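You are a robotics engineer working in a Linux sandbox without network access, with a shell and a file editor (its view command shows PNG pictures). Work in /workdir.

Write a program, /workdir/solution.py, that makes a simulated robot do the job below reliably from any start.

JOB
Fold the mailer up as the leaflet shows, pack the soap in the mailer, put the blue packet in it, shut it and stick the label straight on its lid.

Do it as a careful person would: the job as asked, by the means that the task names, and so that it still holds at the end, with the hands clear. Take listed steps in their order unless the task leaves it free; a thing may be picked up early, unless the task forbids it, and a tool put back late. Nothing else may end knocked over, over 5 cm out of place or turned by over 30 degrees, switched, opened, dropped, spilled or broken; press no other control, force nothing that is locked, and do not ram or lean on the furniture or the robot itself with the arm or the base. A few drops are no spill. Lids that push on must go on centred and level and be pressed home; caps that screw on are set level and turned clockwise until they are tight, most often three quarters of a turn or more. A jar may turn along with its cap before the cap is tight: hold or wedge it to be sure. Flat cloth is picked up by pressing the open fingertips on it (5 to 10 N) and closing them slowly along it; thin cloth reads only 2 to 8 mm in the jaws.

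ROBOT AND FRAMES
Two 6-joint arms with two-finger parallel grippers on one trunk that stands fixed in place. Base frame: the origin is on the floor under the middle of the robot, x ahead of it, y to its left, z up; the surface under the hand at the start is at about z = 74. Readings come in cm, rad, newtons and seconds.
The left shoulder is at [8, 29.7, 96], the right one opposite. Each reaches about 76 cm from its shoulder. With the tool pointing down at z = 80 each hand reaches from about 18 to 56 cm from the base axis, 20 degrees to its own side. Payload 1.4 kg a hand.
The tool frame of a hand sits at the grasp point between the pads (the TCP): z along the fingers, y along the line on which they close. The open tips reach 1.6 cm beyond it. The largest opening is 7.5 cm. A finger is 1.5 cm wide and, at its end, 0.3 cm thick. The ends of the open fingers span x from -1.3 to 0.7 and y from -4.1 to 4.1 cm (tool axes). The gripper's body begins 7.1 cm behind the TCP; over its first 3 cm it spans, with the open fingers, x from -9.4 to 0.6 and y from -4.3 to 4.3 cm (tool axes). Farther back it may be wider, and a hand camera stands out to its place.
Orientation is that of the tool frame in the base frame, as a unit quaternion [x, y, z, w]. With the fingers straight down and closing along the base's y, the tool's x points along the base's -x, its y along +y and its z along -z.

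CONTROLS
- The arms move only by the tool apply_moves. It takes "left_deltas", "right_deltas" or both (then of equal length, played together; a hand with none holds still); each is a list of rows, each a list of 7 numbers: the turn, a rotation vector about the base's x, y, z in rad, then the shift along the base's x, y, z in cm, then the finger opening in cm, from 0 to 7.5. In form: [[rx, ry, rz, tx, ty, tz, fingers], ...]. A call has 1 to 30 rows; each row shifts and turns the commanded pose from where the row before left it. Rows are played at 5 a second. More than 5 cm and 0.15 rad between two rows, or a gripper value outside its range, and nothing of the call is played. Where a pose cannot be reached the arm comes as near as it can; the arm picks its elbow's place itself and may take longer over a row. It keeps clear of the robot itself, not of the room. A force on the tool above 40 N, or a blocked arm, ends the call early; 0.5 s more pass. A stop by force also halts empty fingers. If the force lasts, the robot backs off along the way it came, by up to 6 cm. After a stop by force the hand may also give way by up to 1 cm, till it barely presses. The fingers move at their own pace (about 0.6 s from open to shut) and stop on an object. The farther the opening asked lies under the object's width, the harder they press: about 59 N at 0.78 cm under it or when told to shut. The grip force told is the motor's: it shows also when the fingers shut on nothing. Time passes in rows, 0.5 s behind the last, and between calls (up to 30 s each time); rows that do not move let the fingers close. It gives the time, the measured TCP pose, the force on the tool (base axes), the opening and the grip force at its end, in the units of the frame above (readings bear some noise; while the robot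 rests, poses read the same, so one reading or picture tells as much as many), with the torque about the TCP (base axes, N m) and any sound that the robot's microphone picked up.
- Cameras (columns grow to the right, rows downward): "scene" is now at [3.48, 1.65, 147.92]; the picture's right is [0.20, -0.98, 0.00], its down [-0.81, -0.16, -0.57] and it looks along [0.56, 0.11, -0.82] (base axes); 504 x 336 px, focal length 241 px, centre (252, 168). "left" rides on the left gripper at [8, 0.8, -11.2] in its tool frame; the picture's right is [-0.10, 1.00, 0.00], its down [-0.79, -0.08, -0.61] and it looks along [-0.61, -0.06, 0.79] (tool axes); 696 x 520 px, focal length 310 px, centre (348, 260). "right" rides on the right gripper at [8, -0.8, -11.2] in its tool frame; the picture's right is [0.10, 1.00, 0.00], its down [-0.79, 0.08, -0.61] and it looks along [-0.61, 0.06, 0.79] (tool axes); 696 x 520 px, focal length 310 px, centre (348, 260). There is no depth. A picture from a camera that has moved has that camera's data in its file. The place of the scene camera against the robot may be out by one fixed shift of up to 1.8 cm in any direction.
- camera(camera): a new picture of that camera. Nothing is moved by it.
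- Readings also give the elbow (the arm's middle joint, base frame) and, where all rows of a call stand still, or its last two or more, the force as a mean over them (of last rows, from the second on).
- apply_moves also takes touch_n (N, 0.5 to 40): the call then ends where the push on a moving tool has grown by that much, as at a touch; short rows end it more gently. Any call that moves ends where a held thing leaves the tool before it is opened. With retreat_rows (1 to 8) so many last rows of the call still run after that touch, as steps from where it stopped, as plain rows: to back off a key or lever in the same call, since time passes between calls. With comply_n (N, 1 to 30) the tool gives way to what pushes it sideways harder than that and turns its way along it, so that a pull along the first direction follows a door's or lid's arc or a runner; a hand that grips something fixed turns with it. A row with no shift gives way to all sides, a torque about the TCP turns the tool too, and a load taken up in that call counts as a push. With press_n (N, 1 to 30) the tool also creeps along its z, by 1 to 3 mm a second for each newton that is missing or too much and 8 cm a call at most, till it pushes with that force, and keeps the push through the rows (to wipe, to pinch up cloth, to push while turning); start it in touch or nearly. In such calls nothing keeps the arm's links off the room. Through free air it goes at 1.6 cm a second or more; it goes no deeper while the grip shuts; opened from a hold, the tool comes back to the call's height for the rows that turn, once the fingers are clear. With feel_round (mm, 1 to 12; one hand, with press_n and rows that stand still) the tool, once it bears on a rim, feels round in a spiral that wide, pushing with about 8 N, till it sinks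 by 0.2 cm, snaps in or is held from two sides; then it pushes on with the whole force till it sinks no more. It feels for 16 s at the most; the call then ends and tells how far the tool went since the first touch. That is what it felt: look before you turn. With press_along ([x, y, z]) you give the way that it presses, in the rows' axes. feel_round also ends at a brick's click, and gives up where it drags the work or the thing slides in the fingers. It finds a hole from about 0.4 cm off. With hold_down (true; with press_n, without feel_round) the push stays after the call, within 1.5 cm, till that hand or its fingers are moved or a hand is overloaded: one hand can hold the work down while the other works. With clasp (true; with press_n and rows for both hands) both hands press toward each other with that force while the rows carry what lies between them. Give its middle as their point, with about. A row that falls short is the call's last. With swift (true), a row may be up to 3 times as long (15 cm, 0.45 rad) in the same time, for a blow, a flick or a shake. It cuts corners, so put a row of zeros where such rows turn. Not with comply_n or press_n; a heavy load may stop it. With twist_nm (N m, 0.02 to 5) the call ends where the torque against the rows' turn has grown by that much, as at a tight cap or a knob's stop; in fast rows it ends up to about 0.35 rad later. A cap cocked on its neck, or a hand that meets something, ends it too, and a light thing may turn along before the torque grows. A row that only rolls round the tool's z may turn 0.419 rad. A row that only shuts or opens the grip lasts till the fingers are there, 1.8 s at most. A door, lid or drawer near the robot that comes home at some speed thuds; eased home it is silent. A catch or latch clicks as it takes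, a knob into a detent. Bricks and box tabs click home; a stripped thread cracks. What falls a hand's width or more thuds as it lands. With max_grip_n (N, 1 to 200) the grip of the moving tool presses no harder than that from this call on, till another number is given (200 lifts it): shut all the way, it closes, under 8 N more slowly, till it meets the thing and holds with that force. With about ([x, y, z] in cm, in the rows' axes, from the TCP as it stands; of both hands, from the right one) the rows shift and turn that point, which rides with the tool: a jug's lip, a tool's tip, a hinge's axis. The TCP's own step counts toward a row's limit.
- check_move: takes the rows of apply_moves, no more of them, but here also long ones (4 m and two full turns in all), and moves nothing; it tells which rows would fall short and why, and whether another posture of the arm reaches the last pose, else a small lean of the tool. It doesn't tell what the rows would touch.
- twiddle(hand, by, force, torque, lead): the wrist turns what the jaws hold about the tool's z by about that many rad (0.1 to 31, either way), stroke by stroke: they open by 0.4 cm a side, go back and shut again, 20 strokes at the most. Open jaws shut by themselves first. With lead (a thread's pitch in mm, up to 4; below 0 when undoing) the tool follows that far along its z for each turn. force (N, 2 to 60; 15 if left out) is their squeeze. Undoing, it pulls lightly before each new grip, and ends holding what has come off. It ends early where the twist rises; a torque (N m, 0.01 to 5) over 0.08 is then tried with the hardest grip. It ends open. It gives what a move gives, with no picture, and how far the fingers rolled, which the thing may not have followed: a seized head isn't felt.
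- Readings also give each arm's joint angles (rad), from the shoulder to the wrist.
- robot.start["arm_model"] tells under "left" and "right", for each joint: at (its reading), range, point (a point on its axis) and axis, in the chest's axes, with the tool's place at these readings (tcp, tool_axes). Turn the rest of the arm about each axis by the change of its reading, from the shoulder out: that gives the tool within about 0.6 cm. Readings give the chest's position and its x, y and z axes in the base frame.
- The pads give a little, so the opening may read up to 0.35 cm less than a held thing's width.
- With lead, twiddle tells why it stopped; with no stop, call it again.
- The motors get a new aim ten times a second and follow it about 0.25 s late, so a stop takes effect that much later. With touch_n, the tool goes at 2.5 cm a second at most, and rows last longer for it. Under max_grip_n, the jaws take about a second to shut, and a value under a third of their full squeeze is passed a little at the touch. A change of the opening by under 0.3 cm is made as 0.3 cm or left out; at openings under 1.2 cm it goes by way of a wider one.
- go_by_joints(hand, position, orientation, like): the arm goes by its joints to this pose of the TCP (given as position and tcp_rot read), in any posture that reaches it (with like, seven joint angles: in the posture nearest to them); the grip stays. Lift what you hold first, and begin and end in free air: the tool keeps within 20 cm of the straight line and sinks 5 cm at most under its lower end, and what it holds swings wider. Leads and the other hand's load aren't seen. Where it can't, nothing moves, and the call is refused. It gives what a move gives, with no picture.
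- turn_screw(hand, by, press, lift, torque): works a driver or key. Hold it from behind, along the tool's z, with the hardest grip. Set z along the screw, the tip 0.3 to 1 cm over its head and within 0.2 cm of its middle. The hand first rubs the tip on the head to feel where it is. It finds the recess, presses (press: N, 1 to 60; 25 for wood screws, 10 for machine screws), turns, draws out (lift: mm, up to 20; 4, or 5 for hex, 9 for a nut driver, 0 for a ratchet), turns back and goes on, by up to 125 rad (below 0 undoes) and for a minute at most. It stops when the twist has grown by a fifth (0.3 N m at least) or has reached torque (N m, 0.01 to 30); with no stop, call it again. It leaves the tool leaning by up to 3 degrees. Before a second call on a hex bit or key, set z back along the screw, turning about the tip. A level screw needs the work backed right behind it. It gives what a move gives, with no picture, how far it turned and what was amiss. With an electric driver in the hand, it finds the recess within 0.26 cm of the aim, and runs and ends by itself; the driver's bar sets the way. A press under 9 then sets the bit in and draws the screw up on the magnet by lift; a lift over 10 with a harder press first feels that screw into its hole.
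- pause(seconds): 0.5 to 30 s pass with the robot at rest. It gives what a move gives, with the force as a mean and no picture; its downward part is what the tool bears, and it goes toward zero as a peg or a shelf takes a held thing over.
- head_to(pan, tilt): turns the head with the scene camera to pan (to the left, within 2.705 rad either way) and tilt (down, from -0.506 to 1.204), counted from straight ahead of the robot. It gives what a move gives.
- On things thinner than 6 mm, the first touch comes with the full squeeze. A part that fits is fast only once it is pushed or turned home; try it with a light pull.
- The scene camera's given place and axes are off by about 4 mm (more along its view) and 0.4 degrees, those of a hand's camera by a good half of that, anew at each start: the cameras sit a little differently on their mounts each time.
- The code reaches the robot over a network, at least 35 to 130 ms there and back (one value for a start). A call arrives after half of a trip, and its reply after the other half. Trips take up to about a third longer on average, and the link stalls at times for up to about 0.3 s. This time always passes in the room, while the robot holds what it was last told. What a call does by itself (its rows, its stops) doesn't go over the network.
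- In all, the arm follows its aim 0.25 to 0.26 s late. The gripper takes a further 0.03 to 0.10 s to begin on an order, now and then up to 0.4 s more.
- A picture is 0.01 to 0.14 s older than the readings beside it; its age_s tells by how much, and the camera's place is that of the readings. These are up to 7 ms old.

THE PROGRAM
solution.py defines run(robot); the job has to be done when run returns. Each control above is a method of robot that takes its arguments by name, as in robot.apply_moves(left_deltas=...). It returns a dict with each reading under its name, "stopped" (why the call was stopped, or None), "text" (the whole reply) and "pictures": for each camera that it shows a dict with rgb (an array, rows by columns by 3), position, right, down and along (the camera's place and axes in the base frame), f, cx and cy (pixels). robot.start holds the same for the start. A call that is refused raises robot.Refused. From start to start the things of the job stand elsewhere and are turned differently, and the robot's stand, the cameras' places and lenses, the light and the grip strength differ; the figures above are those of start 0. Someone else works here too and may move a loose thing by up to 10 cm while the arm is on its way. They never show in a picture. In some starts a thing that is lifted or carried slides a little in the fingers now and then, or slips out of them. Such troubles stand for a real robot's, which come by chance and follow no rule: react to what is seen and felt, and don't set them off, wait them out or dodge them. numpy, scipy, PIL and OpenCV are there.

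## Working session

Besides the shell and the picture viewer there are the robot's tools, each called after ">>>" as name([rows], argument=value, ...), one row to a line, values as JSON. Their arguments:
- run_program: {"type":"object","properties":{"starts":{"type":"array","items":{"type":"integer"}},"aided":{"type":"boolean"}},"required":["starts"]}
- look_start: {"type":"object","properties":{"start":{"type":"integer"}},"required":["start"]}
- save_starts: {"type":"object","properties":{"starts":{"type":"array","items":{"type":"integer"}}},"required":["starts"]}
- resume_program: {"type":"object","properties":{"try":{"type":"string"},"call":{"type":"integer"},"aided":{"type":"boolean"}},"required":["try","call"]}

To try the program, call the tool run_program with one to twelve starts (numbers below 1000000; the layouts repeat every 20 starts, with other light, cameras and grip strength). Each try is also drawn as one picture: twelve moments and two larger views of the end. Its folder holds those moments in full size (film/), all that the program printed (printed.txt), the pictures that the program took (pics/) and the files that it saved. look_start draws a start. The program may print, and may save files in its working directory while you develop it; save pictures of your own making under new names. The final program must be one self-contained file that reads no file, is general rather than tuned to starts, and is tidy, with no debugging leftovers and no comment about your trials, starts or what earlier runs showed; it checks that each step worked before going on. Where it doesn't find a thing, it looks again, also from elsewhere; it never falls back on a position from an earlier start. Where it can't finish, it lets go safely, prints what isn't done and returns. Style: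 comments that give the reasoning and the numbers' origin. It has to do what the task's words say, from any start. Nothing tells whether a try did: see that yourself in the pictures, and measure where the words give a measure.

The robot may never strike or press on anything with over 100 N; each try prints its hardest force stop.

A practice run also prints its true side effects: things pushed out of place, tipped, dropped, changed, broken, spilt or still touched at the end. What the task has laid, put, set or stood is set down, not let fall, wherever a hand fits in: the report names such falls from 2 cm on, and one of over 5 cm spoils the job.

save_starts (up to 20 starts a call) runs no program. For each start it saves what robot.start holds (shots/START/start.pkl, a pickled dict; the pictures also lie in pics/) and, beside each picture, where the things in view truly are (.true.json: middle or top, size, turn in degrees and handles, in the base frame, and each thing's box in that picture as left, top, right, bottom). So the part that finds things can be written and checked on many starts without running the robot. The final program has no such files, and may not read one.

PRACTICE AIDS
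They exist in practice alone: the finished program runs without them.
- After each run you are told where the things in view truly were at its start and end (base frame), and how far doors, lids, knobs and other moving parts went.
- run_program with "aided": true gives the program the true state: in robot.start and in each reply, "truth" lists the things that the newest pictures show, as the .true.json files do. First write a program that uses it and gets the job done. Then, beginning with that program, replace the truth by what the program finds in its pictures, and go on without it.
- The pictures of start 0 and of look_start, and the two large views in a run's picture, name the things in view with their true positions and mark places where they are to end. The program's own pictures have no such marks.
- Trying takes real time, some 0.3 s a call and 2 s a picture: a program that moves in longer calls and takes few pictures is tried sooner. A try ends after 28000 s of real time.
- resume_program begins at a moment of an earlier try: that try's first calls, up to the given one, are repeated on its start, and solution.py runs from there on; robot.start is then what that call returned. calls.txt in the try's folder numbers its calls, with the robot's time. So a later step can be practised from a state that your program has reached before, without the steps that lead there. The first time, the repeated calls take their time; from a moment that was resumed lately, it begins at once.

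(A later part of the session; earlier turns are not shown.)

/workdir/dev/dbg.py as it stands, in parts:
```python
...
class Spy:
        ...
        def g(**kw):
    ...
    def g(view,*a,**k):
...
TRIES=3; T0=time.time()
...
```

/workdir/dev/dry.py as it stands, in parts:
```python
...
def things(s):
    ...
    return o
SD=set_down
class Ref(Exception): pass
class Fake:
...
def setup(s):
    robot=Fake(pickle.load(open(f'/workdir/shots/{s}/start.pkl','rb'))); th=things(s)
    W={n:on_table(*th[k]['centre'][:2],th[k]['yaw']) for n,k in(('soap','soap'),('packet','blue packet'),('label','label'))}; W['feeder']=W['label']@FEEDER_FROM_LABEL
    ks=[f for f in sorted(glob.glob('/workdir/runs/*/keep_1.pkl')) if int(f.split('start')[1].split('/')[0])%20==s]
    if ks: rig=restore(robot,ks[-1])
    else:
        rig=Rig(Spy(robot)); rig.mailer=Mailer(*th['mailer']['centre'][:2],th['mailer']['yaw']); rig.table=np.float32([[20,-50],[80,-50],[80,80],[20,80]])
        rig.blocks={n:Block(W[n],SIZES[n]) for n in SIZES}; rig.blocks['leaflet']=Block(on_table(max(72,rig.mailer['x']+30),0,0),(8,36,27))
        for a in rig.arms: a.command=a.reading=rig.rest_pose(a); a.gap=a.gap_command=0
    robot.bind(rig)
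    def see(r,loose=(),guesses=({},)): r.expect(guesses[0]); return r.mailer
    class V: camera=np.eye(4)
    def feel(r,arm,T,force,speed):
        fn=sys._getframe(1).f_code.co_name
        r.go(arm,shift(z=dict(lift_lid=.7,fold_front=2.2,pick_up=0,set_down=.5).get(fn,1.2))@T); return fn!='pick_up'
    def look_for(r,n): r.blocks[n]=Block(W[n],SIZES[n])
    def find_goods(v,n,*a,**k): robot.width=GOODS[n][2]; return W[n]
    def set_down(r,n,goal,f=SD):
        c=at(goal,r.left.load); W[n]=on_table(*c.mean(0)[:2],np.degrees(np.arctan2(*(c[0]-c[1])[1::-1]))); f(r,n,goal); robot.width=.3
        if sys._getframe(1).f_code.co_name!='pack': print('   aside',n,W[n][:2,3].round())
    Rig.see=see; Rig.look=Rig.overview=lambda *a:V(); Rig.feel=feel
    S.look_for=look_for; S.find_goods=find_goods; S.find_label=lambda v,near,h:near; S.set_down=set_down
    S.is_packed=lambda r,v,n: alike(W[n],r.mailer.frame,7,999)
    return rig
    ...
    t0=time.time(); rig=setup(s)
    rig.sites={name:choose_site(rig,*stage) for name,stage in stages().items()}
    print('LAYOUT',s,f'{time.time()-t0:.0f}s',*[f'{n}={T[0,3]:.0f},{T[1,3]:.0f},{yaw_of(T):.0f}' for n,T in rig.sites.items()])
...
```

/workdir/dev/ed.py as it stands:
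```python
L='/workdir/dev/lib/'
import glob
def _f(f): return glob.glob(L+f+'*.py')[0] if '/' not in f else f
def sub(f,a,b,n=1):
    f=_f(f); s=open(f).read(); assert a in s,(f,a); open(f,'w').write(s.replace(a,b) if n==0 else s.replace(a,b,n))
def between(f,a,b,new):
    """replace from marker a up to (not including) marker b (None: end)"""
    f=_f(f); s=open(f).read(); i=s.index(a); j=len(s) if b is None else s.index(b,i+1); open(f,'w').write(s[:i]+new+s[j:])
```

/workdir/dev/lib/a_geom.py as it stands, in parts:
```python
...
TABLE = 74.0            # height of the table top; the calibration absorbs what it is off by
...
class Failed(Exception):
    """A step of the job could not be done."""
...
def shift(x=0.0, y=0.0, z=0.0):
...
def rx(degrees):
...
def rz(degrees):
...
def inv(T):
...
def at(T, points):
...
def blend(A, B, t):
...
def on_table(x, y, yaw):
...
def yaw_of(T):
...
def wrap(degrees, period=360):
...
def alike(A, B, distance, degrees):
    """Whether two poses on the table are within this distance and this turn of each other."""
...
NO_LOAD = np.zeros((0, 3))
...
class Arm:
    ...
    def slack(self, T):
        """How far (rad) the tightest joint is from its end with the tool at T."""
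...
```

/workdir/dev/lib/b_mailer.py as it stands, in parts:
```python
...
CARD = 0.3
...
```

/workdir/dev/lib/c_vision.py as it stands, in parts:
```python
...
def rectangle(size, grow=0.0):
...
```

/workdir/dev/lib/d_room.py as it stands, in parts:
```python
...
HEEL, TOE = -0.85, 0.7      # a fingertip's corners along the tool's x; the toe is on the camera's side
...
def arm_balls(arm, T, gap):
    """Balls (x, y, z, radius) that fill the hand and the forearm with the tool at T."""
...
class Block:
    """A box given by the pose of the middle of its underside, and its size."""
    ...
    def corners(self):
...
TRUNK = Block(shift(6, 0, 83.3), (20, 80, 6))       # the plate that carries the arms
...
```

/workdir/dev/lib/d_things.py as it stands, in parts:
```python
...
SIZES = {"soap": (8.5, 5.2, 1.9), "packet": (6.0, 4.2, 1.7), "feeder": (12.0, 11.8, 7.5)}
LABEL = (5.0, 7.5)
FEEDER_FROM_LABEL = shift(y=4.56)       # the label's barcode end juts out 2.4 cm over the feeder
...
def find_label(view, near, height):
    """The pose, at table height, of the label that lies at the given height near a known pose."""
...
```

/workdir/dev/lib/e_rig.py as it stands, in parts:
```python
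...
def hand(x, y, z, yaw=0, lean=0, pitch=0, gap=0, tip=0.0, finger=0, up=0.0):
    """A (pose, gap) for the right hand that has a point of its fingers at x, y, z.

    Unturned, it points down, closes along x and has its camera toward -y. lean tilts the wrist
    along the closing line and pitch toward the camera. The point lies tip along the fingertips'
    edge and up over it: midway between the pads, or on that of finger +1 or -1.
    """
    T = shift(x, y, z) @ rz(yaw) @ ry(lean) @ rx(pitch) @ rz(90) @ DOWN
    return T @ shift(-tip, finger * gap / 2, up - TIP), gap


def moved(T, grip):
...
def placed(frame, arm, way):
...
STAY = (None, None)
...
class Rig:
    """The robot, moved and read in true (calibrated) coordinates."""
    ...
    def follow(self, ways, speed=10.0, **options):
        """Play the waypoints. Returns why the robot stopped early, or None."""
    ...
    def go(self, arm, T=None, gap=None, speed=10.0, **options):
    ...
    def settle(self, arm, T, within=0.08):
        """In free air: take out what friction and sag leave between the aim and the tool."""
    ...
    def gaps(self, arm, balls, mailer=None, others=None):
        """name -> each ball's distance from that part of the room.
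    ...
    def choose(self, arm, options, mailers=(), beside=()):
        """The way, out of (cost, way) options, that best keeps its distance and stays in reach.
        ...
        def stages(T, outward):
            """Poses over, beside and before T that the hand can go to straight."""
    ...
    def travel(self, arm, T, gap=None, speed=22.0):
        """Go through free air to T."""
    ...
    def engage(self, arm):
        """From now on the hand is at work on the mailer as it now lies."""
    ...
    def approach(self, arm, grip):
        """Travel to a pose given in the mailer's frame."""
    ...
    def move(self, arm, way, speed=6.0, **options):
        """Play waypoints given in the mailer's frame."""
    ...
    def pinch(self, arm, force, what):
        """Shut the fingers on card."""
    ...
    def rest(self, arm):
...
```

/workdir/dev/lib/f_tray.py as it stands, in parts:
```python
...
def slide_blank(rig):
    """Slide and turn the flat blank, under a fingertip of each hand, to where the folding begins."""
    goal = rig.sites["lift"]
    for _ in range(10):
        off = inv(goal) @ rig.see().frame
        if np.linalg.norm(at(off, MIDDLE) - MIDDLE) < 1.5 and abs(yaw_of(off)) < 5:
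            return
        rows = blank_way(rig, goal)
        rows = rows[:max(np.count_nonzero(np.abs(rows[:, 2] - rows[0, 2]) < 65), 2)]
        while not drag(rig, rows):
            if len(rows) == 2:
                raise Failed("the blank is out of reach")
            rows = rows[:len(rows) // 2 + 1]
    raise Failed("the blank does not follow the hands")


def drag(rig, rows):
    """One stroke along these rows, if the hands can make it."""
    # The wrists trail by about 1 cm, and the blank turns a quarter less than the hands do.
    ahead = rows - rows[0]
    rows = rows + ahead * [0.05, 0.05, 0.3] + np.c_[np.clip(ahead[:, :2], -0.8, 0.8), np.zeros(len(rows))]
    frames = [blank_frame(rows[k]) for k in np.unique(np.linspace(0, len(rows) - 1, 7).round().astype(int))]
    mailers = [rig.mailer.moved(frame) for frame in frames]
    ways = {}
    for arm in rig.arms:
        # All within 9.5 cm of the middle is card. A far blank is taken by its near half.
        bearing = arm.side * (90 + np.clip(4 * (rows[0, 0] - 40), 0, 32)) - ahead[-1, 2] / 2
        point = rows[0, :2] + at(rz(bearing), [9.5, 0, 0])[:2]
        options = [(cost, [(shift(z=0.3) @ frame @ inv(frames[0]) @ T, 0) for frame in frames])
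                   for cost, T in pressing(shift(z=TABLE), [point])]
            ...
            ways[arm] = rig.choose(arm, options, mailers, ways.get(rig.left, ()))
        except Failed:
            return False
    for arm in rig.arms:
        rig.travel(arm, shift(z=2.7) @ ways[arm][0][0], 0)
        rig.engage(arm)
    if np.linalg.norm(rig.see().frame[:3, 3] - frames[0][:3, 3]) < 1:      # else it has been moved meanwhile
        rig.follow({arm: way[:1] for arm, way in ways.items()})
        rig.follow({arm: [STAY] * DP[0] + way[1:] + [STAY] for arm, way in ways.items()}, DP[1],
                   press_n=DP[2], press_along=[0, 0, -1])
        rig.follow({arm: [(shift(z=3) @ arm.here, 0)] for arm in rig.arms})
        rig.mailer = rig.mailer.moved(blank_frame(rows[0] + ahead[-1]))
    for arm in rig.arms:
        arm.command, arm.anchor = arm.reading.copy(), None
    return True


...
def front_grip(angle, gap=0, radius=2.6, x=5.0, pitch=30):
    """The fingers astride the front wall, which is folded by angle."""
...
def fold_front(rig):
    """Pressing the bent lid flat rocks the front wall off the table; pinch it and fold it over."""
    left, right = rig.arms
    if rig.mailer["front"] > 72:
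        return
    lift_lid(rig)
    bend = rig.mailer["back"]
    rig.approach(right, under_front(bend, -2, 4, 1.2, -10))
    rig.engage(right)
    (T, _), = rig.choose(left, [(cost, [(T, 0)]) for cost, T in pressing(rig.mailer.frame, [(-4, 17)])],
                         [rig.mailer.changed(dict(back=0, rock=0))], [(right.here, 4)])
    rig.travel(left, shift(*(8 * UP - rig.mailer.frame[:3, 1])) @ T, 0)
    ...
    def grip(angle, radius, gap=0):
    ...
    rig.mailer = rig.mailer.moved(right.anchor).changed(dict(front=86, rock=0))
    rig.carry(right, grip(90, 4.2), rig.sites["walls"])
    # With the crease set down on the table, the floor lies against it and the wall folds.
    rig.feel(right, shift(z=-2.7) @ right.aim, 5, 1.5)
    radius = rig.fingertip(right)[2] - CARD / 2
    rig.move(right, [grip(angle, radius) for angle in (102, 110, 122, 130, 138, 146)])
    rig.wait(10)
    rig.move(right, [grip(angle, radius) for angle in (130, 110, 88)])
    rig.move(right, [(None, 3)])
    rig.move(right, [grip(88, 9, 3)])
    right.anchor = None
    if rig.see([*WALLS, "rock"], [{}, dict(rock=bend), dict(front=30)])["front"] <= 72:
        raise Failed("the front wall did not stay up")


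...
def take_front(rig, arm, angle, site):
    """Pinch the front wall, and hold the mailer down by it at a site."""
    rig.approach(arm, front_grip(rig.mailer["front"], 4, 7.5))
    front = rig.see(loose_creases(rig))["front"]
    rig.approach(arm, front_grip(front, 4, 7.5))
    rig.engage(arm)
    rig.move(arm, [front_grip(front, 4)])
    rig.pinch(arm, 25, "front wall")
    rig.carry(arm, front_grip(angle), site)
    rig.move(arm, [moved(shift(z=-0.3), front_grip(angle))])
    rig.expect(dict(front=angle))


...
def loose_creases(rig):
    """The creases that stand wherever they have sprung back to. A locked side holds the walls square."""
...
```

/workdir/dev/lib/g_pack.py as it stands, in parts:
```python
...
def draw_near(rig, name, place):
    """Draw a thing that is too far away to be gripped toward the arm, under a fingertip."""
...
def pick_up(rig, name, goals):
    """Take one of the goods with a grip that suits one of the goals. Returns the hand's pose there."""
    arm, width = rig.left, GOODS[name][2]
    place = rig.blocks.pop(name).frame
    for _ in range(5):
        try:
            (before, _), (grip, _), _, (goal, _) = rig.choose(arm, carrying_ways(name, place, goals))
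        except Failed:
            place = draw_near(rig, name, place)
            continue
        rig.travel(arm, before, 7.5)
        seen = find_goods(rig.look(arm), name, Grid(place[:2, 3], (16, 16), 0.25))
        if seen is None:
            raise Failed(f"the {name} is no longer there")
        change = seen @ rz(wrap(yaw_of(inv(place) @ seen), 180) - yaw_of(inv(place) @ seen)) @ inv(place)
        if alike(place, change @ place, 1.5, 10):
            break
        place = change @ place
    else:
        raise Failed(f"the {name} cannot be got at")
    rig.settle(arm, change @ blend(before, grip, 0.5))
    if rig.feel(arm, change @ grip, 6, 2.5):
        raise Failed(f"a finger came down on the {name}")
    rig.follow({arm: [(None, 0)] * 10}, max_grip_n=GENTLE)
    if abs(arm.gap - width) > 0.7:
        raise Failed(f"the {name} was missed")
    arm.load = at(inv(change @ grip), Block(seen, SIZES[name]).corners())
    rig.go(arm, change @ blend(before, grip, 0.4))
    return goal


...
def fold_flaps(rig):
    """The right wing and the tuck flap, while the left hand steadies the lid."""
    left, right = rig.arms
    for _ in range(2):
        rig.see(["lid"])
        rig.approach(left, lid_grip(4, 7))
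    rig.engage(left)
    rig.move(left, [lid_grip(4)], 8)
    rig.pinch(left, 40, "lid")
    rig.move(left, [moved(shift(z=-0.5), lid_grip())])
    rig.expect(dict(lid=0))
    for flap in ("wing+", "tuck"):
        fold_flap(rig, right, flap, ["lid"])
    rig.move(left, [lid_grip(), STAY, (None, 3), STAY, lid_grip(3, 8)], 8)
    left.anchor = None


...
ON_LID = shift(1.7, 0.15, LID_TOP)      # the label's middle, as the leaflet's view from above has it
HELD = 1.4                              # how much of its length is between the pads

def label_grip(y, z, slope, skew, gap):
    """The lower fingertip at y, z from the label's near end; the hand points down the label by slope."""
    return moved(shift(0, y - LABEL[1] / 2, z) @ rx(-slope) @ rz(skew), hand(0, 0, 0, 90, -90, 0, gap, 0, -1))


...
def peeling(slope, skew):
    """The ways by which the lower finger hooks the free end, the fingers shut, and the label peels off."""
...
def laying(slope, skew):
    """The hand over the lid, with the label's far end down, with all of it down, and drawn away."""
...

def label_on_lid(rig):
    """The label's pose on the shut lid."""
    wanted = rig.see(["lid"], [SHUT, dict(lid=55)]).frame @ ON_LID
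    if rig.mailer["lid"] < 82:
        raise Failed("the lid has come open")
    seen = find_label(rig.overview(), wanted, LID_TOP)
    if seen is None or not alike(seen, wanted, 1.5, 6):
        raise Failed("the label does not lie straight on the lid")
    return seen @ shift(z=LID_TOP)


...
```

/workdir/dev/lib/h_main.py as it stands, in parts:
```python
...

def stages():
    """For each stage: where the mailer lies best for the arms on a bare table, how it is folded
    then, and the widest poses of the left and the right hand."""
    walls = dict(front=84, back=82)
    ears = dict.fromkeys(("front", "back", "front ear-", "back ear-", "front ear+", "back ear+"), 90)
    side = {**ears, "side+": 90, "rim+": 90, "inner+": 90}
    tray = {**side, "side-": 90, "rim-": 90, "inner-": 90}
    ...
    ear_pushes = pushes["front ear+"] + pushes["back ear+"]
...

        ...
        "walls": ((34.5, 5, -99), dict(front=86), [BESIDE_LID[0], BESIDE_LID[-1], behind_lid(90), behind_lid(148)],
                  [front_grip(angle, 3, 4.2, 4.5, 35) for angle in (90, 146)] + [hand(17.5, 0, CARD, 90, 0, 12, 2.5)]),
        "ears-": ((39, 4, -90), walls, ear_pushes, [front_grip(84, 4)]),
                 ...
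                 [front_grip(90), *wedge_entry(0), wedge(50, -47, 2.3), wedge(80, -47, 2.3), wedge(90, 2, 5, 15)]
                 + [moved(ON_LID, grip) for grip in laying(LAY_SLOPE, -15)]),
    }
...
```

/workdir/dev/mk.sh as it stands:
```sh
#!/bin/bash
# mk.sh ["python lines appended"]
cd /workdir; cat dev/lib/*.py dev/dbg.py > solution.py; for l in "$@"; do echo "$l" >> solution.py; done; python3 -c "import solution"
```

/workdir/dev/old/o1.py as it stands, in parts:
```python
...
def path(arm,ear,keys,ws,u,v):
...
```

```bash
cd /workdir && python3 - <<'EOF'
import sys; sys.path.insert(0,'/workdir/dev')
from ed import *
sub('f_','''[STAY] * DP[0] + way[1:] + [STAY] for arm, way in ways.items()}, DP[1],
                   press_n=DP[2],''','''[STAY] * 5 + way[1:] + [STAY] for arm, way in ways.items()}, 4,
                   press_n=5,''')
between('f_','    # The wrists trail by','    frames = [blank','''    # The wrists trail by about 1 cm (7 degrees of a turn), and the blank turns less than the hands do.
    ahead = rows - rows[0]
    rows = rows + ahead * [0.08, 0.08, 0.35] + np.clip(ahead * [1, 1, 2], [-1, -1, -7], [1, 1, 7])
''')
sub('f_','< 65), 2)]','< 55), 2)]')
sub('f_','''    for _ in range(10):
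        off =''','''    for _ in range(15):
        off =''')
sub('f_','''    rig.move(right, [(None, 3)])
    rig.move(right, [grip(88, 9, 3)])
''','''    rig.move(right, [(None, 6.5), STAY])        # wide, for the lid's weight rocks the blank back again
    rig.move(right, [grip(92, 11, 6.5)])
''')
sub('f_','rig.mailer["front"] > 72','rig.mailer["front"] > 60')
sub('f_','[{}, dict(rock=bend), dict(front=30)])["front"] <= 72','[dict(rock=bend), {}, dict(front=30)])["front"] <= 60')
between('f_','    rig.approach(arm, front_grip(rig.mailer["front"], 4, 7.5))','    rig.pinch(arm, 25','''    for _ in range(2):
        frame = rig.see(loose_creases(rig)).frame
        above, astride = rig.choose(arm, [          # near the trunk, the hand has to lean away from it
            (0.08 * lean, placed(frame @ shift(y=-0.5 - 0.07 * lean), arm,
                                 [front_grip(90 + lean, 5, radius) for radius in (7.5, 2.6)])) for lean in (0, 6, 12)])
        rig.travel(arm, *above)
    rig.engage(arm)
    rig.go(arm, *astride, speed=6)
''')
sub('h_','''[front_grip(angle, 3, 4.2, 4.5, 35) for angle in (90, 146)] + [hand(17.5, 0, CARD, 90, 0, 12, 2.5)]),''','''[moved(shift(y=-2), front_grip(96, 5)), front_grip(146, 0, 4.2, 4.5, 35),
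                   hand(17.5, 0, CARD, 90, 0, 12, 2.5)]),''')
EOF
dev/mk.sh; cat > dev/o.py <<'EOF'
import sys; sys.path.insert(0,'/workdir/dev')
from dry import *
def lg(flip):
    S.label_grip=lambda y,z,slope,skew,gap: moved(shift(0, y - LABEL[1] / 2, z) @ rx(-slope) @ rz(skew), hand(0, 0, 0, -90*flip, 90*flip, 0, gap, 0, flip))
rig=setup(11); R=rig.right; R.error*=0
def room(F,way): return min(min(10*R.slack(T),TRUNK.gaps(arm_balls(R,T,g)).min()-2) for T,g in placed(F,R,way))
sk=range(-60,61,15); print(list(sk))
for flip in(-1,1):
    lg(flip); print('flip',flip)
    for site in((41,4,-90),(41,4,-75)):
      for ls in(25,35,45): print(' lay',site,ls,*[f'{room(on_table(*site)@ON_LID,laying(ls,k)):5.1f}' for k in sk])
    for s in(11,17,19,13,16,1,4,6,12):
        t=things(s)['label']; F=on_table(*t['centre'][:2],t['yaw'])@shift(z=7.5)
        print(' pick',s,*['%5.1f@%d'%max((room(F,[w[j] for w in peeling(e,k)[::2] for j in(0,-1)]),e) for e in range(30,81,10)) for k in sk])
EOF
python3 dev/o.py
```

```text
[-60, -45, -30, -15, 0, 15, 30, 45, 60]
flip -1
 lay (41, 4, -90) 25 -13.9  -9.0  -0.7  -0.9  -2.3  -3.3  -3.6  -4.3  -2.8
 lay (41, 4, -90) 35 -13.2  -7.8   0.1   1.7   0.6   0.3  -0.4  -1.1  -1.3
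 lay (41, 4, -90) 45 -12.9  -7.6  -1.7   4.1   3.6   3.5   3.0   2.2   1.1
 lay (41, 4, -75) 25 -10.2  -0.6  -1.3  -2.4  -3.0  -2.8  -3.0  -1.8  -0.2
 lay (41, 4, -75) 35  -9.4  -0.8   0.8   0.4   0.4   0.5   0.9   1.1   2.7
 lay (41, 4, -75) 45  -9.2  -2.6   3.2   2.9   3.5   4.1   4.5   4.5   4.7
 pick 11  -2.1@80  -0.8@70  -1.6@50  -3.0@80  -4.5@80  -6.1@80  -5.4@30  -3.1@30  -5.1@40
 pick 17   1.5@80   2.1@80   4.1@80   4.5@80   4.2@80   2.2@80  -0.1@80  -2.8@80  -6.0@80
 pick 19   1.2@80   1.4@80   2.4@80   2.5@80   1.6@80  -0.9@80  -3.4@80  -6.0@80  -3.1@30
 pick 13   2.8@80   2.6@80   3.0@80   2.8@80   3.1@80   2.6@80  -0.3@80  -3.5@80  -4.6@30
 pick 16   5.2@80   4.7@80   4.2@80   3.8@80   2.4@80  -0.0@80  -2.6@80  -5.3@80  -3.6@30
 pick 1  -2.0@60   1.1@50   4.0@60   5.7@70   6.3@80   4.6@80   3.7@80   2.7@80   2.5@80
 pick 4   4.8@70   6.9@70   7.6@70   6.3@70   4.9@80   3.2@80   1.2@80  -1.4@80  -4.7@80
 pick 6 -11.6@50  -5.0@30   4.1@30   7.2@50  10.5@50  10.4@60   9.9@70   9.5@70   7.3@50
 pick 12   4.8@80   4.9@30   4.3@30   3.6@30   2.7@30   1.1@30  -1.0@80  -4.1@70  -7.1@30
flip 1
 lay (41, 4, -90) 25 -11.4  -4.5  -9.4  -8.5  -3.0  -3.0  -2.9  -1.5  -1.1
 lay (41, 4, -90) 35 -11.1  -7.0 -10.5  -7.9  -3.8  -1.1  -0.4   0.7   0.7
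 lay (41, 4, -90) 45 -11.1  -9.3 -10.6  -7.2  -4.1  -1.8  -0.4   0.3   0.4
 lay (41, 4, -75) 25  -6.2  -9.6  -7.0  -2.2  -2.0  -1.7   0.4   1.2   2.0
 lay (41, 4, -75) 35  -6.3 -10.4  -6.5  -2.1   0.4   1.8   2.8   3.4   3.6
 lay (41, 4, -75) 45  -8.7 -10.1  -5.8  -2.3  -0.0   1.5   2.5   3.1   3.4
 pick 11   1.1@80   2.7@80   4.5@80   5.7@80   6.1@70   4.7@60   1.5@50  -2.2@60  -5.8@60
 pick 17  -0.7@80   2.9@80   4.3@80   5.5@80   6.7@80   7.2@70   7.7@60   5.5@50   1.3@50
 pick 19   1.9@80   3.4@80   3.3@80   4.1@80   5.9@80   5.7@70   5.0@60   2.8@50  -0.5@60
 pick 13  -3.5@80   0.7@80   3.8@80   4.2@80   4.7@80   5.2@80   4.7@80   4.5@60   1.9@50
 pick 16   0.9@80   3.9@80   3.7@80   3.7@80   3.7@80   4.6@80   4.8@70   3.0@60  -0.2@60
 pick 1  -2.6@30  -4.6@30  -5.1@80  -2.9@80  -0.7@80   1.4@80   2.8@80   1.9@80   1.2@80
 pick 4  -0.9@80   2.4@80   4.5@80   6.2@70   7.1@70   8.1@70   8.2@60   5.8@60   2.6@40
 pick 6 -10.0@40  -6.6@70  -4.0@70  -1.6@80   0.7@30   2.0@30   2.7@30   3.1@30   3.2@30
 pick 12   5.4@40   6.9@80   7.7@70   8.5@70   9.5@60   9.0@50   6.9@50   3.2@30  -6.9@40
```

```bash
cd /workdir && python3 - <<'EOF'
import sys; sys.path.insert(0,'/workdir/dev')
from ed import *
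between('g_','def label_grip(','def label_on_lid(','''class LabelGrip:
    """The right hand's grip on the label's near end, in the label's frame.

    finger is the one that goes underneath, and skew turns the hand in the label's plane.
    """

    def __init__(self, finger, skew):
        self.finger, self.skew = finger, skew

    def pose(self, y, z, slope, gap):
        """The lower fingertip at y, z from the near end, with the hand pointing down by slope."""
        return moved(shift(0, y - LABEL[1] / 2, z) @ rx(-slope) @ rz(self.skew),
                     hand(0, 0, 0, -90 * self.finger, 90 * self.finger, 0, gap, 0, self.finger))

    def raised(self, angle, slope=LAY_SLOPE, gap=0, radius=LABEL[1] - HELD):
        """The grip with the label raised by angle about its far end."""
        return self.pose(LABEL[1] - radius * np.cos(np.radians(angle)), radius * np.sin(np.radians(angle)), slope, gap)

    def peeling(self, slope):
        """The ways by which the lower finger hooks the free end, the fingers shut, and the label peels off."""
        c, s = 1.5 * np.cos(np.radians(slope)), 1.5 * np.sin(np.radians(slope))
        return ([self.pose(y, z, slope, 4) for y, z in ((c - 2.5, 1 - s), (c - 1, -s), (c + 0.1, -s), (HELD, 0))],
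                [self.pose(HELD, 0.2, slope, gap) for gap in (3, 2, 1, 0, 0, 0, 0)],
                [self.raised(angle, slope, 0, radius)
                 for angle, radius in ((14, 6.1), (29, 6.1), (43, 6.2), (52, 6.6), (54, 10))])

    def laying(self):
        """The hand over the lid, with the label's far end down, with all of it down, and drawn away."""
        return [moved(shift(z=2.5), self.raised(LAY_SLOPE)), self.raised(LAY_SLOPE), self.raised(8, gap=2),
                self.raised(5, gap=2, radius=9), self.raised(24, gap=2, radius=12)]


def lower_finger(rig):
    """The finger that the wrist's range lets pass under the label, as the feeder is turned."""
    x, y, _ = at(inv(rig.blocks["feeder"].frame), rig.right.foot)
    return 1 if np.degrees(np.arctan2(-x, -y)) > 28 else -1


def peel_label(rig):
    """Take the label off the feeder by the end that juts out. Returns the grip."""
    right, height = rig.right, SIZES["feeder"][2]
    for arm in rig.arms:
        rig.rest(arm)
    look_for(rig, "feeder")
    lid = rig.see().frame @ ON_LID
    label = rig.blocks["feeder"].frame @ inv(FEEDER_FROM_LABEL)
    for _ in range(4):
        options = {}
        for skew, slope in product(range(-15, 46, 10), range(45, 81, 5)):
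            grip = LabelGrip(lower_finger(rig), lower_finger(rig) * skew)
            hook, _, peel = grip.peeling(slope)
            options[grip, slope] = (0.03 * abs(slope - 60) + 0.02 * abs(skew - 15),
                                    placed(label @ shift(z=height), right, [hook[0], peel[-1]])
                                    + placed(lid, right, grip.laying()))
        way = rig.choose(right, options.values())
        grip, slope = next(key for key in options if options[key][1] is way)
        rig.travel(right, shift(z=2) @ way[0][0], 4)
        before, label = label, find_label(rig.look(right), label, height)
        if label is None:
            raise Failed("the label is not on the feeder")
        rig.blocks["feeder"].frame = label @ FEEDER_FROM_LABEL
        if alike(before, label, 0.3, 2):
            break
    right.anchor = label @ shift(z=height)
    hook, pinch, peel = grip.peeling(slope)
    rig.move(right, hook, 3)
    rig.move(right, pinch, 5, max_grip_n=30)
    rig.move(right, peel, 3)
    right.load = at(inv(grip.raised(0, 0)[0]), rectangle(LABEL))
    return grip


def label_slip(rig, grip):
    """How the label lies in the right hand, against how it should."""
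    plane = rig.right.here @ inv(grip.raised(0, 0)[0])
    level = shift(z=TABLE)
    for look in (rig.overview, lambda: rig.look(rig.left)):
        view = look()
        view.camera = level @ inv(plane) @ view.camera
        seen = find_label(view, level, -0.2)        # it droops a little
        if seen is not None:
            return np.eye(4) if alike(seen, level, 0.5, 2) else inv(level) @ seen
    rig.right.load = NO_LOAD
    raise Failed("the label is not in the hand")


def lay_label(rig):
    """Lay the label down from its far end. It clings to the right hand unless the left one pins it."""
    left, right = rig.arms
    grip = peel_label(rig)
    way = grip.laying()
    for _ in range(2):
        rig.travel(right, *placed(rig.mailer.frame @ ON_LID, right, way)[0], speed=12)
        label = rig.see().frame @ ON_LID
    *pins, (waiting, _) = rig.choose(left, [
        (0.03 * np.hypot(lean, pitch - 12), [moved(P, hand(0, y, 0, yaw, lean, pitch, 0, TOE))
                                             for P, y in ((label, 2.8), (label, 1), (shift(0, 5, 5) @ label, 2.8))])
        for yaw, lean, pitch in product(range(-180, 180, 20), range(-30, 31, 15), (12, 25, 38, 50))],
        beside=placed(label, right, way[1:]))
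    rig.travel(left, waiting, 0)
    right.anchor = label @ inv(label_slip(rig, grip))
    rig.move(right, way[:2] + [grip.raised(angle) for angle in (29, 22, 15, 8)], 2.5)
    for T, _ in pins:
        rig.follow({left: [(shift(z=0.8) @ left.here, 0), (shift(z=0.8) @ T, 0)]})
        rig.feel(left, shift(z=-1.2) @ T, 8, 2)
    rig.go(left, shift(z=-0.3) @ left.here)
    rig.move(right, [(None, 1), (None, 2), STAY])
    rig.move(right, way[3:], 3)
    right.load, right.anchor = NO_LOAD, None
    rig.follow({left: [(shift(z=0.8) @ left.here, 0), (waiting, 0)]})
    rig.rest(right)


''')
sub('g_','''between the pads
''','''between the pads
LAY_SLOPE = 38                          # of the hand as it lays the label; flatter, the wrist meets the trunk
''')
sub('h_','def stages():','def stages(rig):')
sub('h_','stages()','stages(rig)',0)
sub('h_','laying(LAY_SLOPE, -15)]','LabelGrip(lower_finger(rig), 20 * lower_finger(rig)).laying()]')
sub('/workdir/dev/dry.py','stages()','stages(rig)')
sub('/workdir/dev/dry.py','''    Rig.see=see;''','''    def draw_near(r,n,p): W[n]=DN(r,n,p); print('   drawn',n); return W[n]
    S.draw_near=draw_near; Rig.see=see;''')
sub('/workdir/dev/dry.py','SD=set_down','SD=set_down; DN=draw_near')
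between('g_','''        change = seen @ rz(wrap(''','''    rig.follow({arm: [(None, 0)] * 10}''','''        if abs(yaw_of(inv(place) @ seen)) > 90:
            seen = seen @ rz(180)
        if alike(place, seen, 0.25, 3):         # twice the same: it is not being moved
            break
        place = seen
    else:
        raise Failed(f"the {name} cannot be got at")
    rig.settle(arm, blend(before, grip, 0.5))
    if rig.feel(arm, grip, 6, 2.5):
        raise Failed(f"a finger came down on the {name}")
''')
sub('g_','at(inv(change @ grip), Block(seen, SIZES[name]).corners())','at(inv(grip), Block(place, SIZES[name]).corners())')
sub('g_','rig.go(arm, change @ blend(before, grip, 0.4))','rig.go(arm, blend(before, grip, 0.4))')
sub('g_','''    for _ in range(5):
        try:''','''    for _ in range(7):
        try:''')
EOF
dev/dry 11 7 19 3 17
```

```text
LAYOUT 11 3s lift=34,5,-60 walls=34,5,-99 ears-=39,4,-90 ears+=39,4,-90 side-=39,4,-90 pack=39,4,-90 wing=39,4,-90 shut=40,-2,-86
   aside soap [35. 37.]
   aside packet [48. 40.]
   end 669 cpu 25s
LAYOUT 7 1s lift=34,5,-60 walls=34,5,-99 ears-=39,4,-90 ears+=39,12,-90 side-=39,4,-90 pack=39,4,-90 wing=39,4,-90 shut=40,6,-90
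   drawn packet
   end 632 cpu 15s
LAYOUT 19 0s lift=34,5,-60 walls=34,5,-99 ears-=39,4,-90 ears+=39,4,-90 side-=39,4,-90 pack=39,4,-90 wing=39,4,-90 shut=40,6,-90
   aside soap [36. 38.]
   aside packet [49. 41.]
   !! right feeder -0.2 peel_label:27 move
   end 683 cpu 21s
LAYOUT 3 0s lift=34,5,-60 walls=34,5,-99 ears-=39,4,-90 ears+=39,8,-90 side-=39,4,-90 pack=39,2,-90 wing=39,4,-90 shut=40,6,-90
   aside soap [47. 38.]
   end 637 cpu 15s
LAYOUT 17 3s lift=32,13,-60 walls=32,11,-103 ears-=38,16,-90 ears+=39,18,-90 side-=39,6,-90 pack=40,6,-86 wing=38,10,-90 shut=38,8,-90
   aside packet [29. 46.]
   end 623 cpu 15s
```

```bash
cd /workdir && dev/mk.sh "TRIES=2"
```

```text
(no output)
```

>>> run_program(starts=[23,22,34,21], aided=true)

```text
start 23: the program ran to its end; ended at 684 s after 377 calls; force stops 0; side effects: none; picture: runs/057_start23/film.png
truly, at the start (base frame, cm): mailer middle [37.1, 0.1, 74.1], turned -84.0 degrees; soap middle [57.1, 25.3, 74.9], turned -99.0 degrees; mailer inside top [37.5, 0.1, 74.3], turned -84.0 degrees; blue packet middle [35.8, 36.7, 74.8], turned -66.0 degrees; label middle [54.3, -26.1, 81.5], turned -86.0 degrees; mailer right front ear middle [30.6, -11.9, 74.1], turned to -0.0 degrees (shut 90.0, open 0.0); mailer right outer wall middle [38.3, -11.8, 74.1], turned to -0.0 degrees (shut 90.0, open 0.0); mailer front wall middle [29.3, -0.7, 74.1], turned to 0.0 degrees (shut 90.0, open 0.0); mailer right wall top middle [38.7, -14.8, 74.1], turned to -0.0 degrees (shut 90.0, open 0.0); mailer right inner wall middle [39.0, -17.7, 74.1], turned to 0.0 degrees (shut 90.0, open 0.0); mailer left front ear middle [28.3, 10.4, 74.1], turned to -0.0 degrees (shut 90.0, open 0.0); mailer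 left wall top middle [35.5, 15.0, 74.1], turned to -0.0 degrees (shut 90.0, open 0.0); mailer left inner wall middle [35.2, 17.9, 74.1], turned to -0.0 degrees (shut 90.0, open 0.0); mailer left outer wall middle [35.8, 12.0, 74.1], turned to -0.0 degrees (shut 90.0, open 0.0); mailer right back ear middle [45.9, -10.2, 74.1], turned to 0.0 degrees (shut 90.0, open 0.0); mailer back wall middle [44.8, 0.9, 74.1], turned to -0.0 degrees (shut 90.0, open 0.0)
truly, at the end (base frame, cm): mailer middle [38.7, 4.0, 74.1], turned -90.0 degrees; soap middle [47.1, 37.9, 74.9], turned -179.0 degrees; mailer inside top [39.1, 4.0, 74.3], turned -90.0 degrees; blue packet middle [35.8, 36.7, 74.8], turned -66.0 degrees; label middle [54.3, -26.1, 81.5], turned -86.0 degrees; mailer left inner wall middle [38.7, 21.5, 75.7], turned to -0.8 degrees (shut 90.0, open 0.0); mailer left lid wing middle [44.1, 14.1, 84.5], turned to 0.0 degrees (shut 90.0, open 0.0); mailer left wall top middle [38.7, 19.0, 74.3], turned to 29.2 degrees (shut 90.0, open 0.0); mailer left front ear middle [35.9, 13.2, 76.6], turned to 85.9 degrees (shut 90.0, open 0.0); mailer left outer wall middle [38.7, 16.0, 74.2], turned to 0.0 degrees (shut 90.0, open 0.0); mailer left back ear middle [41.9, 13.9, 76.7], turned to 66.1 degrees (shut 90.0, open 0.0); mailer tuck flap middle [44.2, 4.0, 91.7], turned to 0.9 degrees (shut 90.0, open 0.0); mailer lid middle [44.0, 4.0, 84.4], turned to 0.0 degrees (shut 90.0, open 0.0); mailer front wall middle [33.6, 4.1, 76.8], turned to 91.3 degrees (shut 90.0, open 0.0); mailer back wall middle [43.9, 4.0, 76.8], turned to 88.8 degrees (shut 90.0, open 0.0); folded red t-shirt middle [41.9, 55.5, 77.1], turned -89.0 degrees
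truly, parts that move: mailer right front ear turns from 90 (shut) to 0 (open) degrees: -0 at the start, -11.8 to 141.2 on the way, 89.5 at the end; mailer right outer wall turns from 90 (shut) to 0 (open) degrees: -0 at the start, -0.1 to 90.5 on the way, 89.6 at the end; mailer front wall turns from 90 (shut) to 0 (open) degrees: 0 at the start, 0 to 142 on the way, 91.3 at the end; mailer right wall top turns from 90 (shut) to 0 (open) degrees: -0 at the start, -0.5 to 98.6 on the way, 78.7 at the end; mailer right inner wall turns from 90 (shut) to 0 (open) degrees: 0 at the start, -0.1 to 109.7 on the way, 100.4 at the end; mailer left front ear turns from 90 (shut) to 0 (open) degrees: -0 at the start, -11.8 to 146.1 on the way, 85.9 at the end; mailer left wall top turns from 90 (shut) to 0 (open) degrees: -0 at the start, -0 to 62.8 on the way, 29.2 at the end; mailer left inner wall turns from 90 (shut) to 0 (open) degrees: -0 at the start, -0.9 to 11.8 on the way, -0.8 at the end

start 22: the program ran to its end; ended at 611 s after 327 calls; force stops 0; side effects: none; picture: runs/057_start22/film.png
truly, at the start (base frame, cm): mailer middle [33.8, 5.0, 74.1], turned -72.0 degrees; soap middle [30.9, 49.6, 74.9], turned 72.0 degrees; mailer inside top [34.2, 5.1, 74.3], turned -72.0 degrees; blue packet middle [49.9, 28.8, 74.8], turned -59.0 degrees; label middle [52.3, -25.3, 81.5], turned -88.0 degrees; mailer right front ear middle [30.0, -8.0, 74.1], turned to -0.0 degrees (shut 90.0, open 0.0); mailer front wall middle [26.4, 2.6, 74.1], turned to 0.0 degrees (shut 90.0, open 0.0); mailer left inner wall middle [28.3, 22.0, 74.1], turned to -0.0 degrees (shut 90.0, open 0.0); mailer left wall top middle [29.2, 19.3, 74.1], turned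 to -0.0 degrees (shut 90.0, open 0.0); mailer right outer wall middle [37.6, -6.4, 74.1], turned to -0.0 degrees (shut 90.0, open 0.0); mailer left outer wall middle [30.1, 16.4, 74.1], turned to -0.0 degrees (shut 90.0, open 0.0); mailer right wall top middle [38.5, -9.2, 74.1], turned to -0.0 degrees (shut 90.0, open 0.0); mailer left back ear middle [37.6, 18.1, 74.1], turned to 0.0 degrees (shut 90.0, open 0.0); mailer right inner wall middle [39.4, -12.0, 74.1], turned to 0.0 degrees (shut 90.0, open 0.0); mailer left front ear middle [23.1, 13.3, 74.1], turned to -0.0 degrees (shut 90.0, open 0.0); mailer right back ear middle [44.6, -3.3, 74.1], turned to 0.0 degrees (shut 90.0, open 0.0)
truly, at the end (base frame, cm): mailer middle [37.2, 7.8, 74.1], turned -89.0 degrees; soap middle [30.9, 49.6, 74.9], turned 72.0 degrees; mailer inside top [37.6, 7.8, 74.3], turned -89.0 degrees; blue packet middle [38.6, 37.9, 74.8], turned -134.0 degrees; label middle [52.3, -25.3, 81.5], turned -88.0 degrees; bottle cap middle [38.7, -65.5, 75.1], turned 90.0 degrees; folded red t-shirt middle [41.9, 70.5, 77.1], turned -89.0 degrees; folded red t-shirt middle [42.2, 71.0, 75.0], turned -91.0 degrees; refill bottle middle [47.7, -71.5, 80.9], turned 4.0 degrees; mailer left inner wall middle [37.0, 25.7, 74.3], turned to 1.2 degrees (shut 90.0, open 0.0); mailer left wall top middle [37.0, 22.8, 74.2], turned to 1.1 degrees (shut 90.0, open 0.0); mailer left front ear middle [33.7, 17.6, 76.8], turned to 67.1 degrees (shut 90.0, open 0.0); refill bottle middle [47.7, -80.0, 80.9], turned -90.0 degrees; mailer left outer wall middle [37.0, 19.8, 74.2], turned to 0.2 degrees (shut 90.0, open 0.0); refill bottle middle [56.2, -71.5, 80.9], turned 51.0 degrees; mailer left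 lid wing middle [45.4, 18.1, 84.0], turned to 0.0 degrees (shut 90.0, open 0.0)
truly, parts that move: mailer right front ear turns from 90 (shut) to 0 (open) degrees: -0 at the start, -12.8 to 143.4 on the way, 84.2 at the end; mailer front wall turns from 90 (shut) to 0 (open) degrees: 0 at the start, 0 to 142.5 on the way, 84.4 at the end; mailer left inner wall turns from 90 (shut) to 0 (open) degrees: -0 at the start, -0 to 1.4 on the way, 1.2 at the end; mailer left wall top turns from 90 (shut) to 0 (open) degrees: -0 at the start, -0 to 1.3 on the way, 1.1 at the end; mailer right outer wall turns from 90 (shut) to 0 (open) degrees: -0 at the start, -0 to 90.5 on the way, 15.4 at the end; mailer left outer wall turns from 90 (shut) to 0 (open) degrees: -0 at the start, -0 to 2.5 on the way, 0.2 at the end; mailer right wall top turns from 90 (shut) to 0 (open) degrees: -0 at the start, -0.2 to 99.1 on the way, 50.3 at the end; mailer left back ear turns from 90 (shut) to 0 (open) degrees: 0 at the start, -1.1 to 132.9 on the way, 62.3 at the end

start 34: the program ran to its end; ended at 893 s after 522 calls; force stops 0; side effects: pk label is still touched; picture: runs/057_start34/film.png
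truly, at the start (base frame, cm): mailer middle [38.5, 2.7, 74.1], turned -78.0 degrees; soap middle [32.8, 30.0, 74.9], turned 158.0 degrees; mailer inside top [38.9, 2.7, 74.3], turned -78.0 degrees; blue packet middle [51.0, 23.3, 74.8], turned 52.0 degrees; label middle [46.1, -30.4, 81.5], turned -126.0 degrees; mailer left inner wall middle [35.0, 20.2, 74.1], turned to -0.0 degrees (shut 90.0, open 0.0); mailer right front ear middle [33.3, -9.9, 74.1], turned to 0.0 degrees (shut 90.0, open 0.0); mailer left wall top middle [35.5, 17.4, 74.1], turned to -0.0 degrees (shut 90.0, open 0.0); mailer front wall middle [30.9, 1.1, 74.1], turned to 0.0 degrees (shut 90.0, open 0.0); mailer left outer wall middle [36.1, 14.4, 74.1], turned to -0.0 degrees (shut 90.0, open 0.0); mailer left front ear middle [28.8, 12.1, 74.1], turned to -0.0 degrees (shut 90.0, open 0.0); mailer right outer wall middle [40.9, -9.1, 74.2], turned to 0.0 degrees (shut 90.0, open 0.0); mailer left back ear middle [43.8, 15.2, 74.1], turned to 0.0 degrees (shut 90.0, open 0.0); mailer right wall top middle [41.5, -12.0, 74.2], turned to -0.0 degrees (shut 90.0, open 0.0); mailer right inner wall middle [42.1, -14.9, 74.2], turned to -0.0 degrees (shut 90.0, open 0.0); mailer left lid wing middle [51.7, 15.7, 74.2], turned to 0.0 degrees (shut 90.0, open 0.0)
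truly, at the end (base frame, cm): label middle [23.5, -52.3, 92.4], turned 129.0 degrees; folded red t-shirt middle [41.9, 60.5, 77.1], turned -89.0 degrees; folded red t-shirt middle [42.2, 60.9, 75.0], turned -91.0 degrees; bottle cap middle [38.7, -75.5, 75.1], turned 90.0 degrees; label feeder middle [49.8, -33.1, 77.7], turned -126.0 degrees; refill bottle middle [47.7, -81.5, 80.9], turned 4.0 degrees; mailer left wall top middle [42.8, 15.1, 79.5], turned to 80.9 degrees (shut 90.0, open 0.0)
truly, parts that move: mailer left inner wall turns from 90 (shut) to 0 (open) degrees: -0 at the start, -0 to 108.9 on the way, 98.2 at the end; mailer right front ear turns from 90 (shut) to 0 (open) degrees: 0 at the start, -11.2 to 140.9 on the way, 89.4 at the end; mailer left wall top turns from 90 (shut) to 0 (open) degrees: -0 at the start, -0 to 99.4 on the way, 80.9 at the end; mailer front wall turns from 90 (shut) to 0 (open) degrees: 0 at the start, 0 to 141.7 on the way, 89.3 at the end; mailer left outer wall turns from 90 (shut) to 0 (open) degrees: -0 at the start, -0 to 90.5 on the way, 89.5 at the end; mailer left front ear turns from 90 (shut) to 0 (open) degrees: -0 at the start, -11.2 to 144.5 on the way, 89.4 at the end; mailer right outer wall turns from 90 (shut) to 0 (open) degrees: 0 at the start, 0 to 90.5 on the way, 89.5 at the end; mailer left back ear turns from 90 (shut) to 0 (open) degrees: 0 at the start, -7.8 to 136.7 on the way, 89.4 at the end

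start 21: the program ran to its end; ended at 824 s after 450 calls; force stops 0; side effects: pk box front is still touched; pk box right side is still touched; pk box right inner is still touched; picture: runs/057_start21/film.png
truly, at the start (base frame, cm): mailer middle [39.9, 10.6, 74.1], turned 81.0 degrees; soap middle [35.4, 48.8, 74.9], turned 86.0 degrees; mailer inside top [39.5, 10.7, 74.3], turned 81.0 degrees; blue packet middle [31.9, 33.8, 74.8], turned 36.0 degrees; label middle [34.0, -24.0, 81.5], turned -110.0 degrees; mailer left back ear middle [30.5, 0.7, 74.1], turned to 0.0 degrees (shut 90.0, open 0.0); mailer left lid wing middle [23.0, 3.1, 74.1], turned to 0.0 degrees (shut 90.0, open 0.0); mailer left wall top middle [37.5, -4.2, 74.1], turned to -0.0 degrees (shut 90.0, open 0.0); mailer left outer wall middle [38.0, -1.2, 74.1], turned to -0.0 degrees (shut 90.0, open 0.0); mailer left inner wall middle [37.1, -7.0, 74.1], turned to -0.0 degrees (shut 90.0, open 0.0); mailer back wall middle [32.1, 11.8, 74.1], turned to -0.0 degrees (shut 90.0, open 0.0); mailer lid middle [24.6, 13.0, 74.1], turned to -0.0 degrees (shut 90.0, open 0.0); mailer right lid wing middle [26.1, 23.0, 74.1], turned to 0.0 degrees (shut 90.0, open 0.0); mailer right back ear middle [34.1, 22.9, 74.1], turned to 0.0 degrees (shut 90.0, open 0.0); mailer tuck flap middle [17.4, 14.2, 74.1], turned to -0.0 degrees (shut 90.0, open 0.0); mailer left front ear middle [45.7, -1.7, 74.1], turned to -0.0 degrees (shut 90.0, open 0.0)
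truly, at the end (base frame, cm): mailer middle [28.3, -46.1, 91.2], turned -135.0 degrees; soap middle [35.4, 48.8, 74.9], turned 86.0 degrees; mailer inside top [28.6, -46.4, 91.0], turned -135.0 degrees; blue packet middle [47.4, 42.1, 74.8], turned 44.0 degrees; label middle [34.0, -24.0, 81.5], turned -110.0 degrees; mailer right front ear middle [22.0, -51.8, 96.6], turned to 89.5 degrees (shut 90.0, open 0.0); mailer right outer wall middle [23.2, -53.8, 94.1], turned to 89.8 degrees (shut 90.0, open 0.0); mailer right inner wall middle [24.2, -53.3, 94.4], turned to 114.9 degrees (shut 90.0, open 0.0); mailer right wall top middle [25.0, -54.9, 96.2], turned to 54.6 degrees (shut 90.0, open 0.0); mailer right back ear middle [25.1, -55.6, 91.9], turned to 89.5 degrees (shut 90.0, open 0.0); mailer front wall middle [27.2, -44.1, 96.9], turned to 80.3 degrees (shut 90.0, open 0.0); mailer right lid wing middle [29.9, -61.4, 95.1], turned to 0.0 degrees (shut 90.0, open 0.0); mailer back wall middle [32.3, -50.4, 89.2], turned to 80.3 degrees (shut 90.0, open 0.0); mailer lid middle [36.9, -54.2, 93.9], turned to 3.2 degrees (shut 90.0, open 0.0); mailer left front ear middle [34.9, -38.9, 94.5], turned to 82.1 degrees (shut 90.0, open 0.0); mailer tuck flap middle [41.2, -57.8, 98.6], turned to 1.1 degrees (shut 90.0, open 0.0)
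truly, parts that move: mailer left back ear turns from 90 (shut) to 0 (open) degrees: 0 at the start, -1.2 to 132.3 on the way, 62 at the end; mailer left lid wing turns from 90 (shut) to 0 (open) degrees: 0 at the start, 0 to 1.2 on the way, 1.1 at the end; mailer left wall top turns from 90 (shut) to 0 (open) degrees: -0 at the start, -0.1 to 1.3 on the way, 1.1 at the end; mailer left outer wall turns from 90 (shut) to 0 (open) degrees: -0 at the start, -0 to 2.6 on the way, 1 at the end; mailer left inner wall turns from 90 (shut) to 0 (open) degrees: -0 at the start, -0.1 to 1.4 on the way, 1.2 at the end; mailer back wall turns from 90 (shut) to 0 (open) degrees: -0 at the start, -0 to 121.3 on the way, 80.3 at the end; mailer lid turns from 90 (shut) to 0 (open) degrees: -0 at the start, -0.2 to 16.4 on the way, 3.2 at the end; mailer right lid wing turns from 90 (shut) to 0 (open) degrees: 0 at the start, 0 to 0.1 on the way, 0 at the end
```

```bash
cd /workdir && dev/sm
```

```text
== runs/057_start21
!! TROUBLE 2 the lid did not come up ['fold_front', 'lift_lid'] x=33.3 y=6.3 yaw=-53.7
   !! right thing 1 -0.9 fold_flap:8 move
!! TROUBLE 6 a side wall did not click into the floor ['first_side', 'lock_side'] x=44.3 y=6.7 yaw=-100.4 back=80 be+=84 be-=48 front=84 fe+=82 fe-=84 lid=4 side-=3
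!! TROUBLE 6 a side wall did not click into the floor ['first_side', 'lock_side'] x=44.5 y=7.1 yaw=-102.3 back=79 be+=90 be-=47 front=86 fe+=90 fe-=82 inner+=115 lid=4 rim+=55 side+=90
GAVE UP
== runs/057_start22
!! TROUBLE 6 a side wall did not click into the floor ['first_side', 'lock_side'] x=37.4 y=7.8 yaw=-89.9 back=76 be+=90 be-=71 front=91 fe+=90 fe-=78 inner+=104 lid=4 rim+=70 side+=88
!! TROUBLE 6 a side wall did not click into the floor ['first_side', 'lock_side'] x=37.5 y=7.8 yaw=-89.8 back=76 be+=83 be-=59 front=86 fe+=84 fe-=63 inner+=62 lid=4 rim+=51 side+=14
GAVE UP
== runs/057_start23
!! TROUBLE 6 a side wall did not click into the floor ['first_side', 'lock_side'] x=38.8 y=8.0 yaw=-90.8 back=76 be+=81 be-=79 front=93 fe+=86 fe-=86
!! TROUBLE 7 a side wall did not click into the floor ['second_side', 'lock_side'] x=38.7 y=4.4 yaw=-88.9 back=91 be+=90 be-=65 front=91 fe+=90 fe-=86 inner+=101 rim+=80 rim-=29 side+=90
!! CRASH     ~~~~~~~~~^^^^^^^^^^^^^^^^^^^^^^^^^^^^^^^^^^^^^^^^^
== runs/057_start34
!! TROUBLE 10 the tuck did not stay folded ['fold_flaps', 'fold_flap'] x=39.6 y=2.0 yaw=-93.4 back=90 be+=90 be-=90 front=91 fe+=90 fe-=90 inner+=100 inner-=100 rim+=81 rim-=81 side+=90 side-=90 tuck=
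!! TROUBLE 12 the lid did not stay shut ['shut_lid'] x=40.9 y=6.0 yaw=-90.9 back=90 be+=90 be-=90 front=91 fe+=90 fe-=90 inner+=98 inner-=100 lid=90 rim+=81 rim-=81 side+=90 side-=90 tuck=88 wing+=88 
!! TROUBLE 13 the label is not in the hand ['lay_label', 'label_slip'] x=42.8 y=6.0 yaw=-90.9 back=90 be+=90 be-=90 front=91 fe+=90 fe-=90 inner+=98 inner-=100 lid=90 rim+=81 rim-=81 side+=90 side-=90
   !! right arm -0.1 let_go:11 follow
!! TROUBLE 13 the feeder is not in sight ['lay_label', 'peel_label', 'look_for'] x=42.8 y=6.0 yaw=-90.9 back=90 be+=90 be-=90 front=91 fe+=90 fe-=90 inner+=98 inner-=100 lid=90 rim+=81 rim-=81 side+=9
GAVE UP
```

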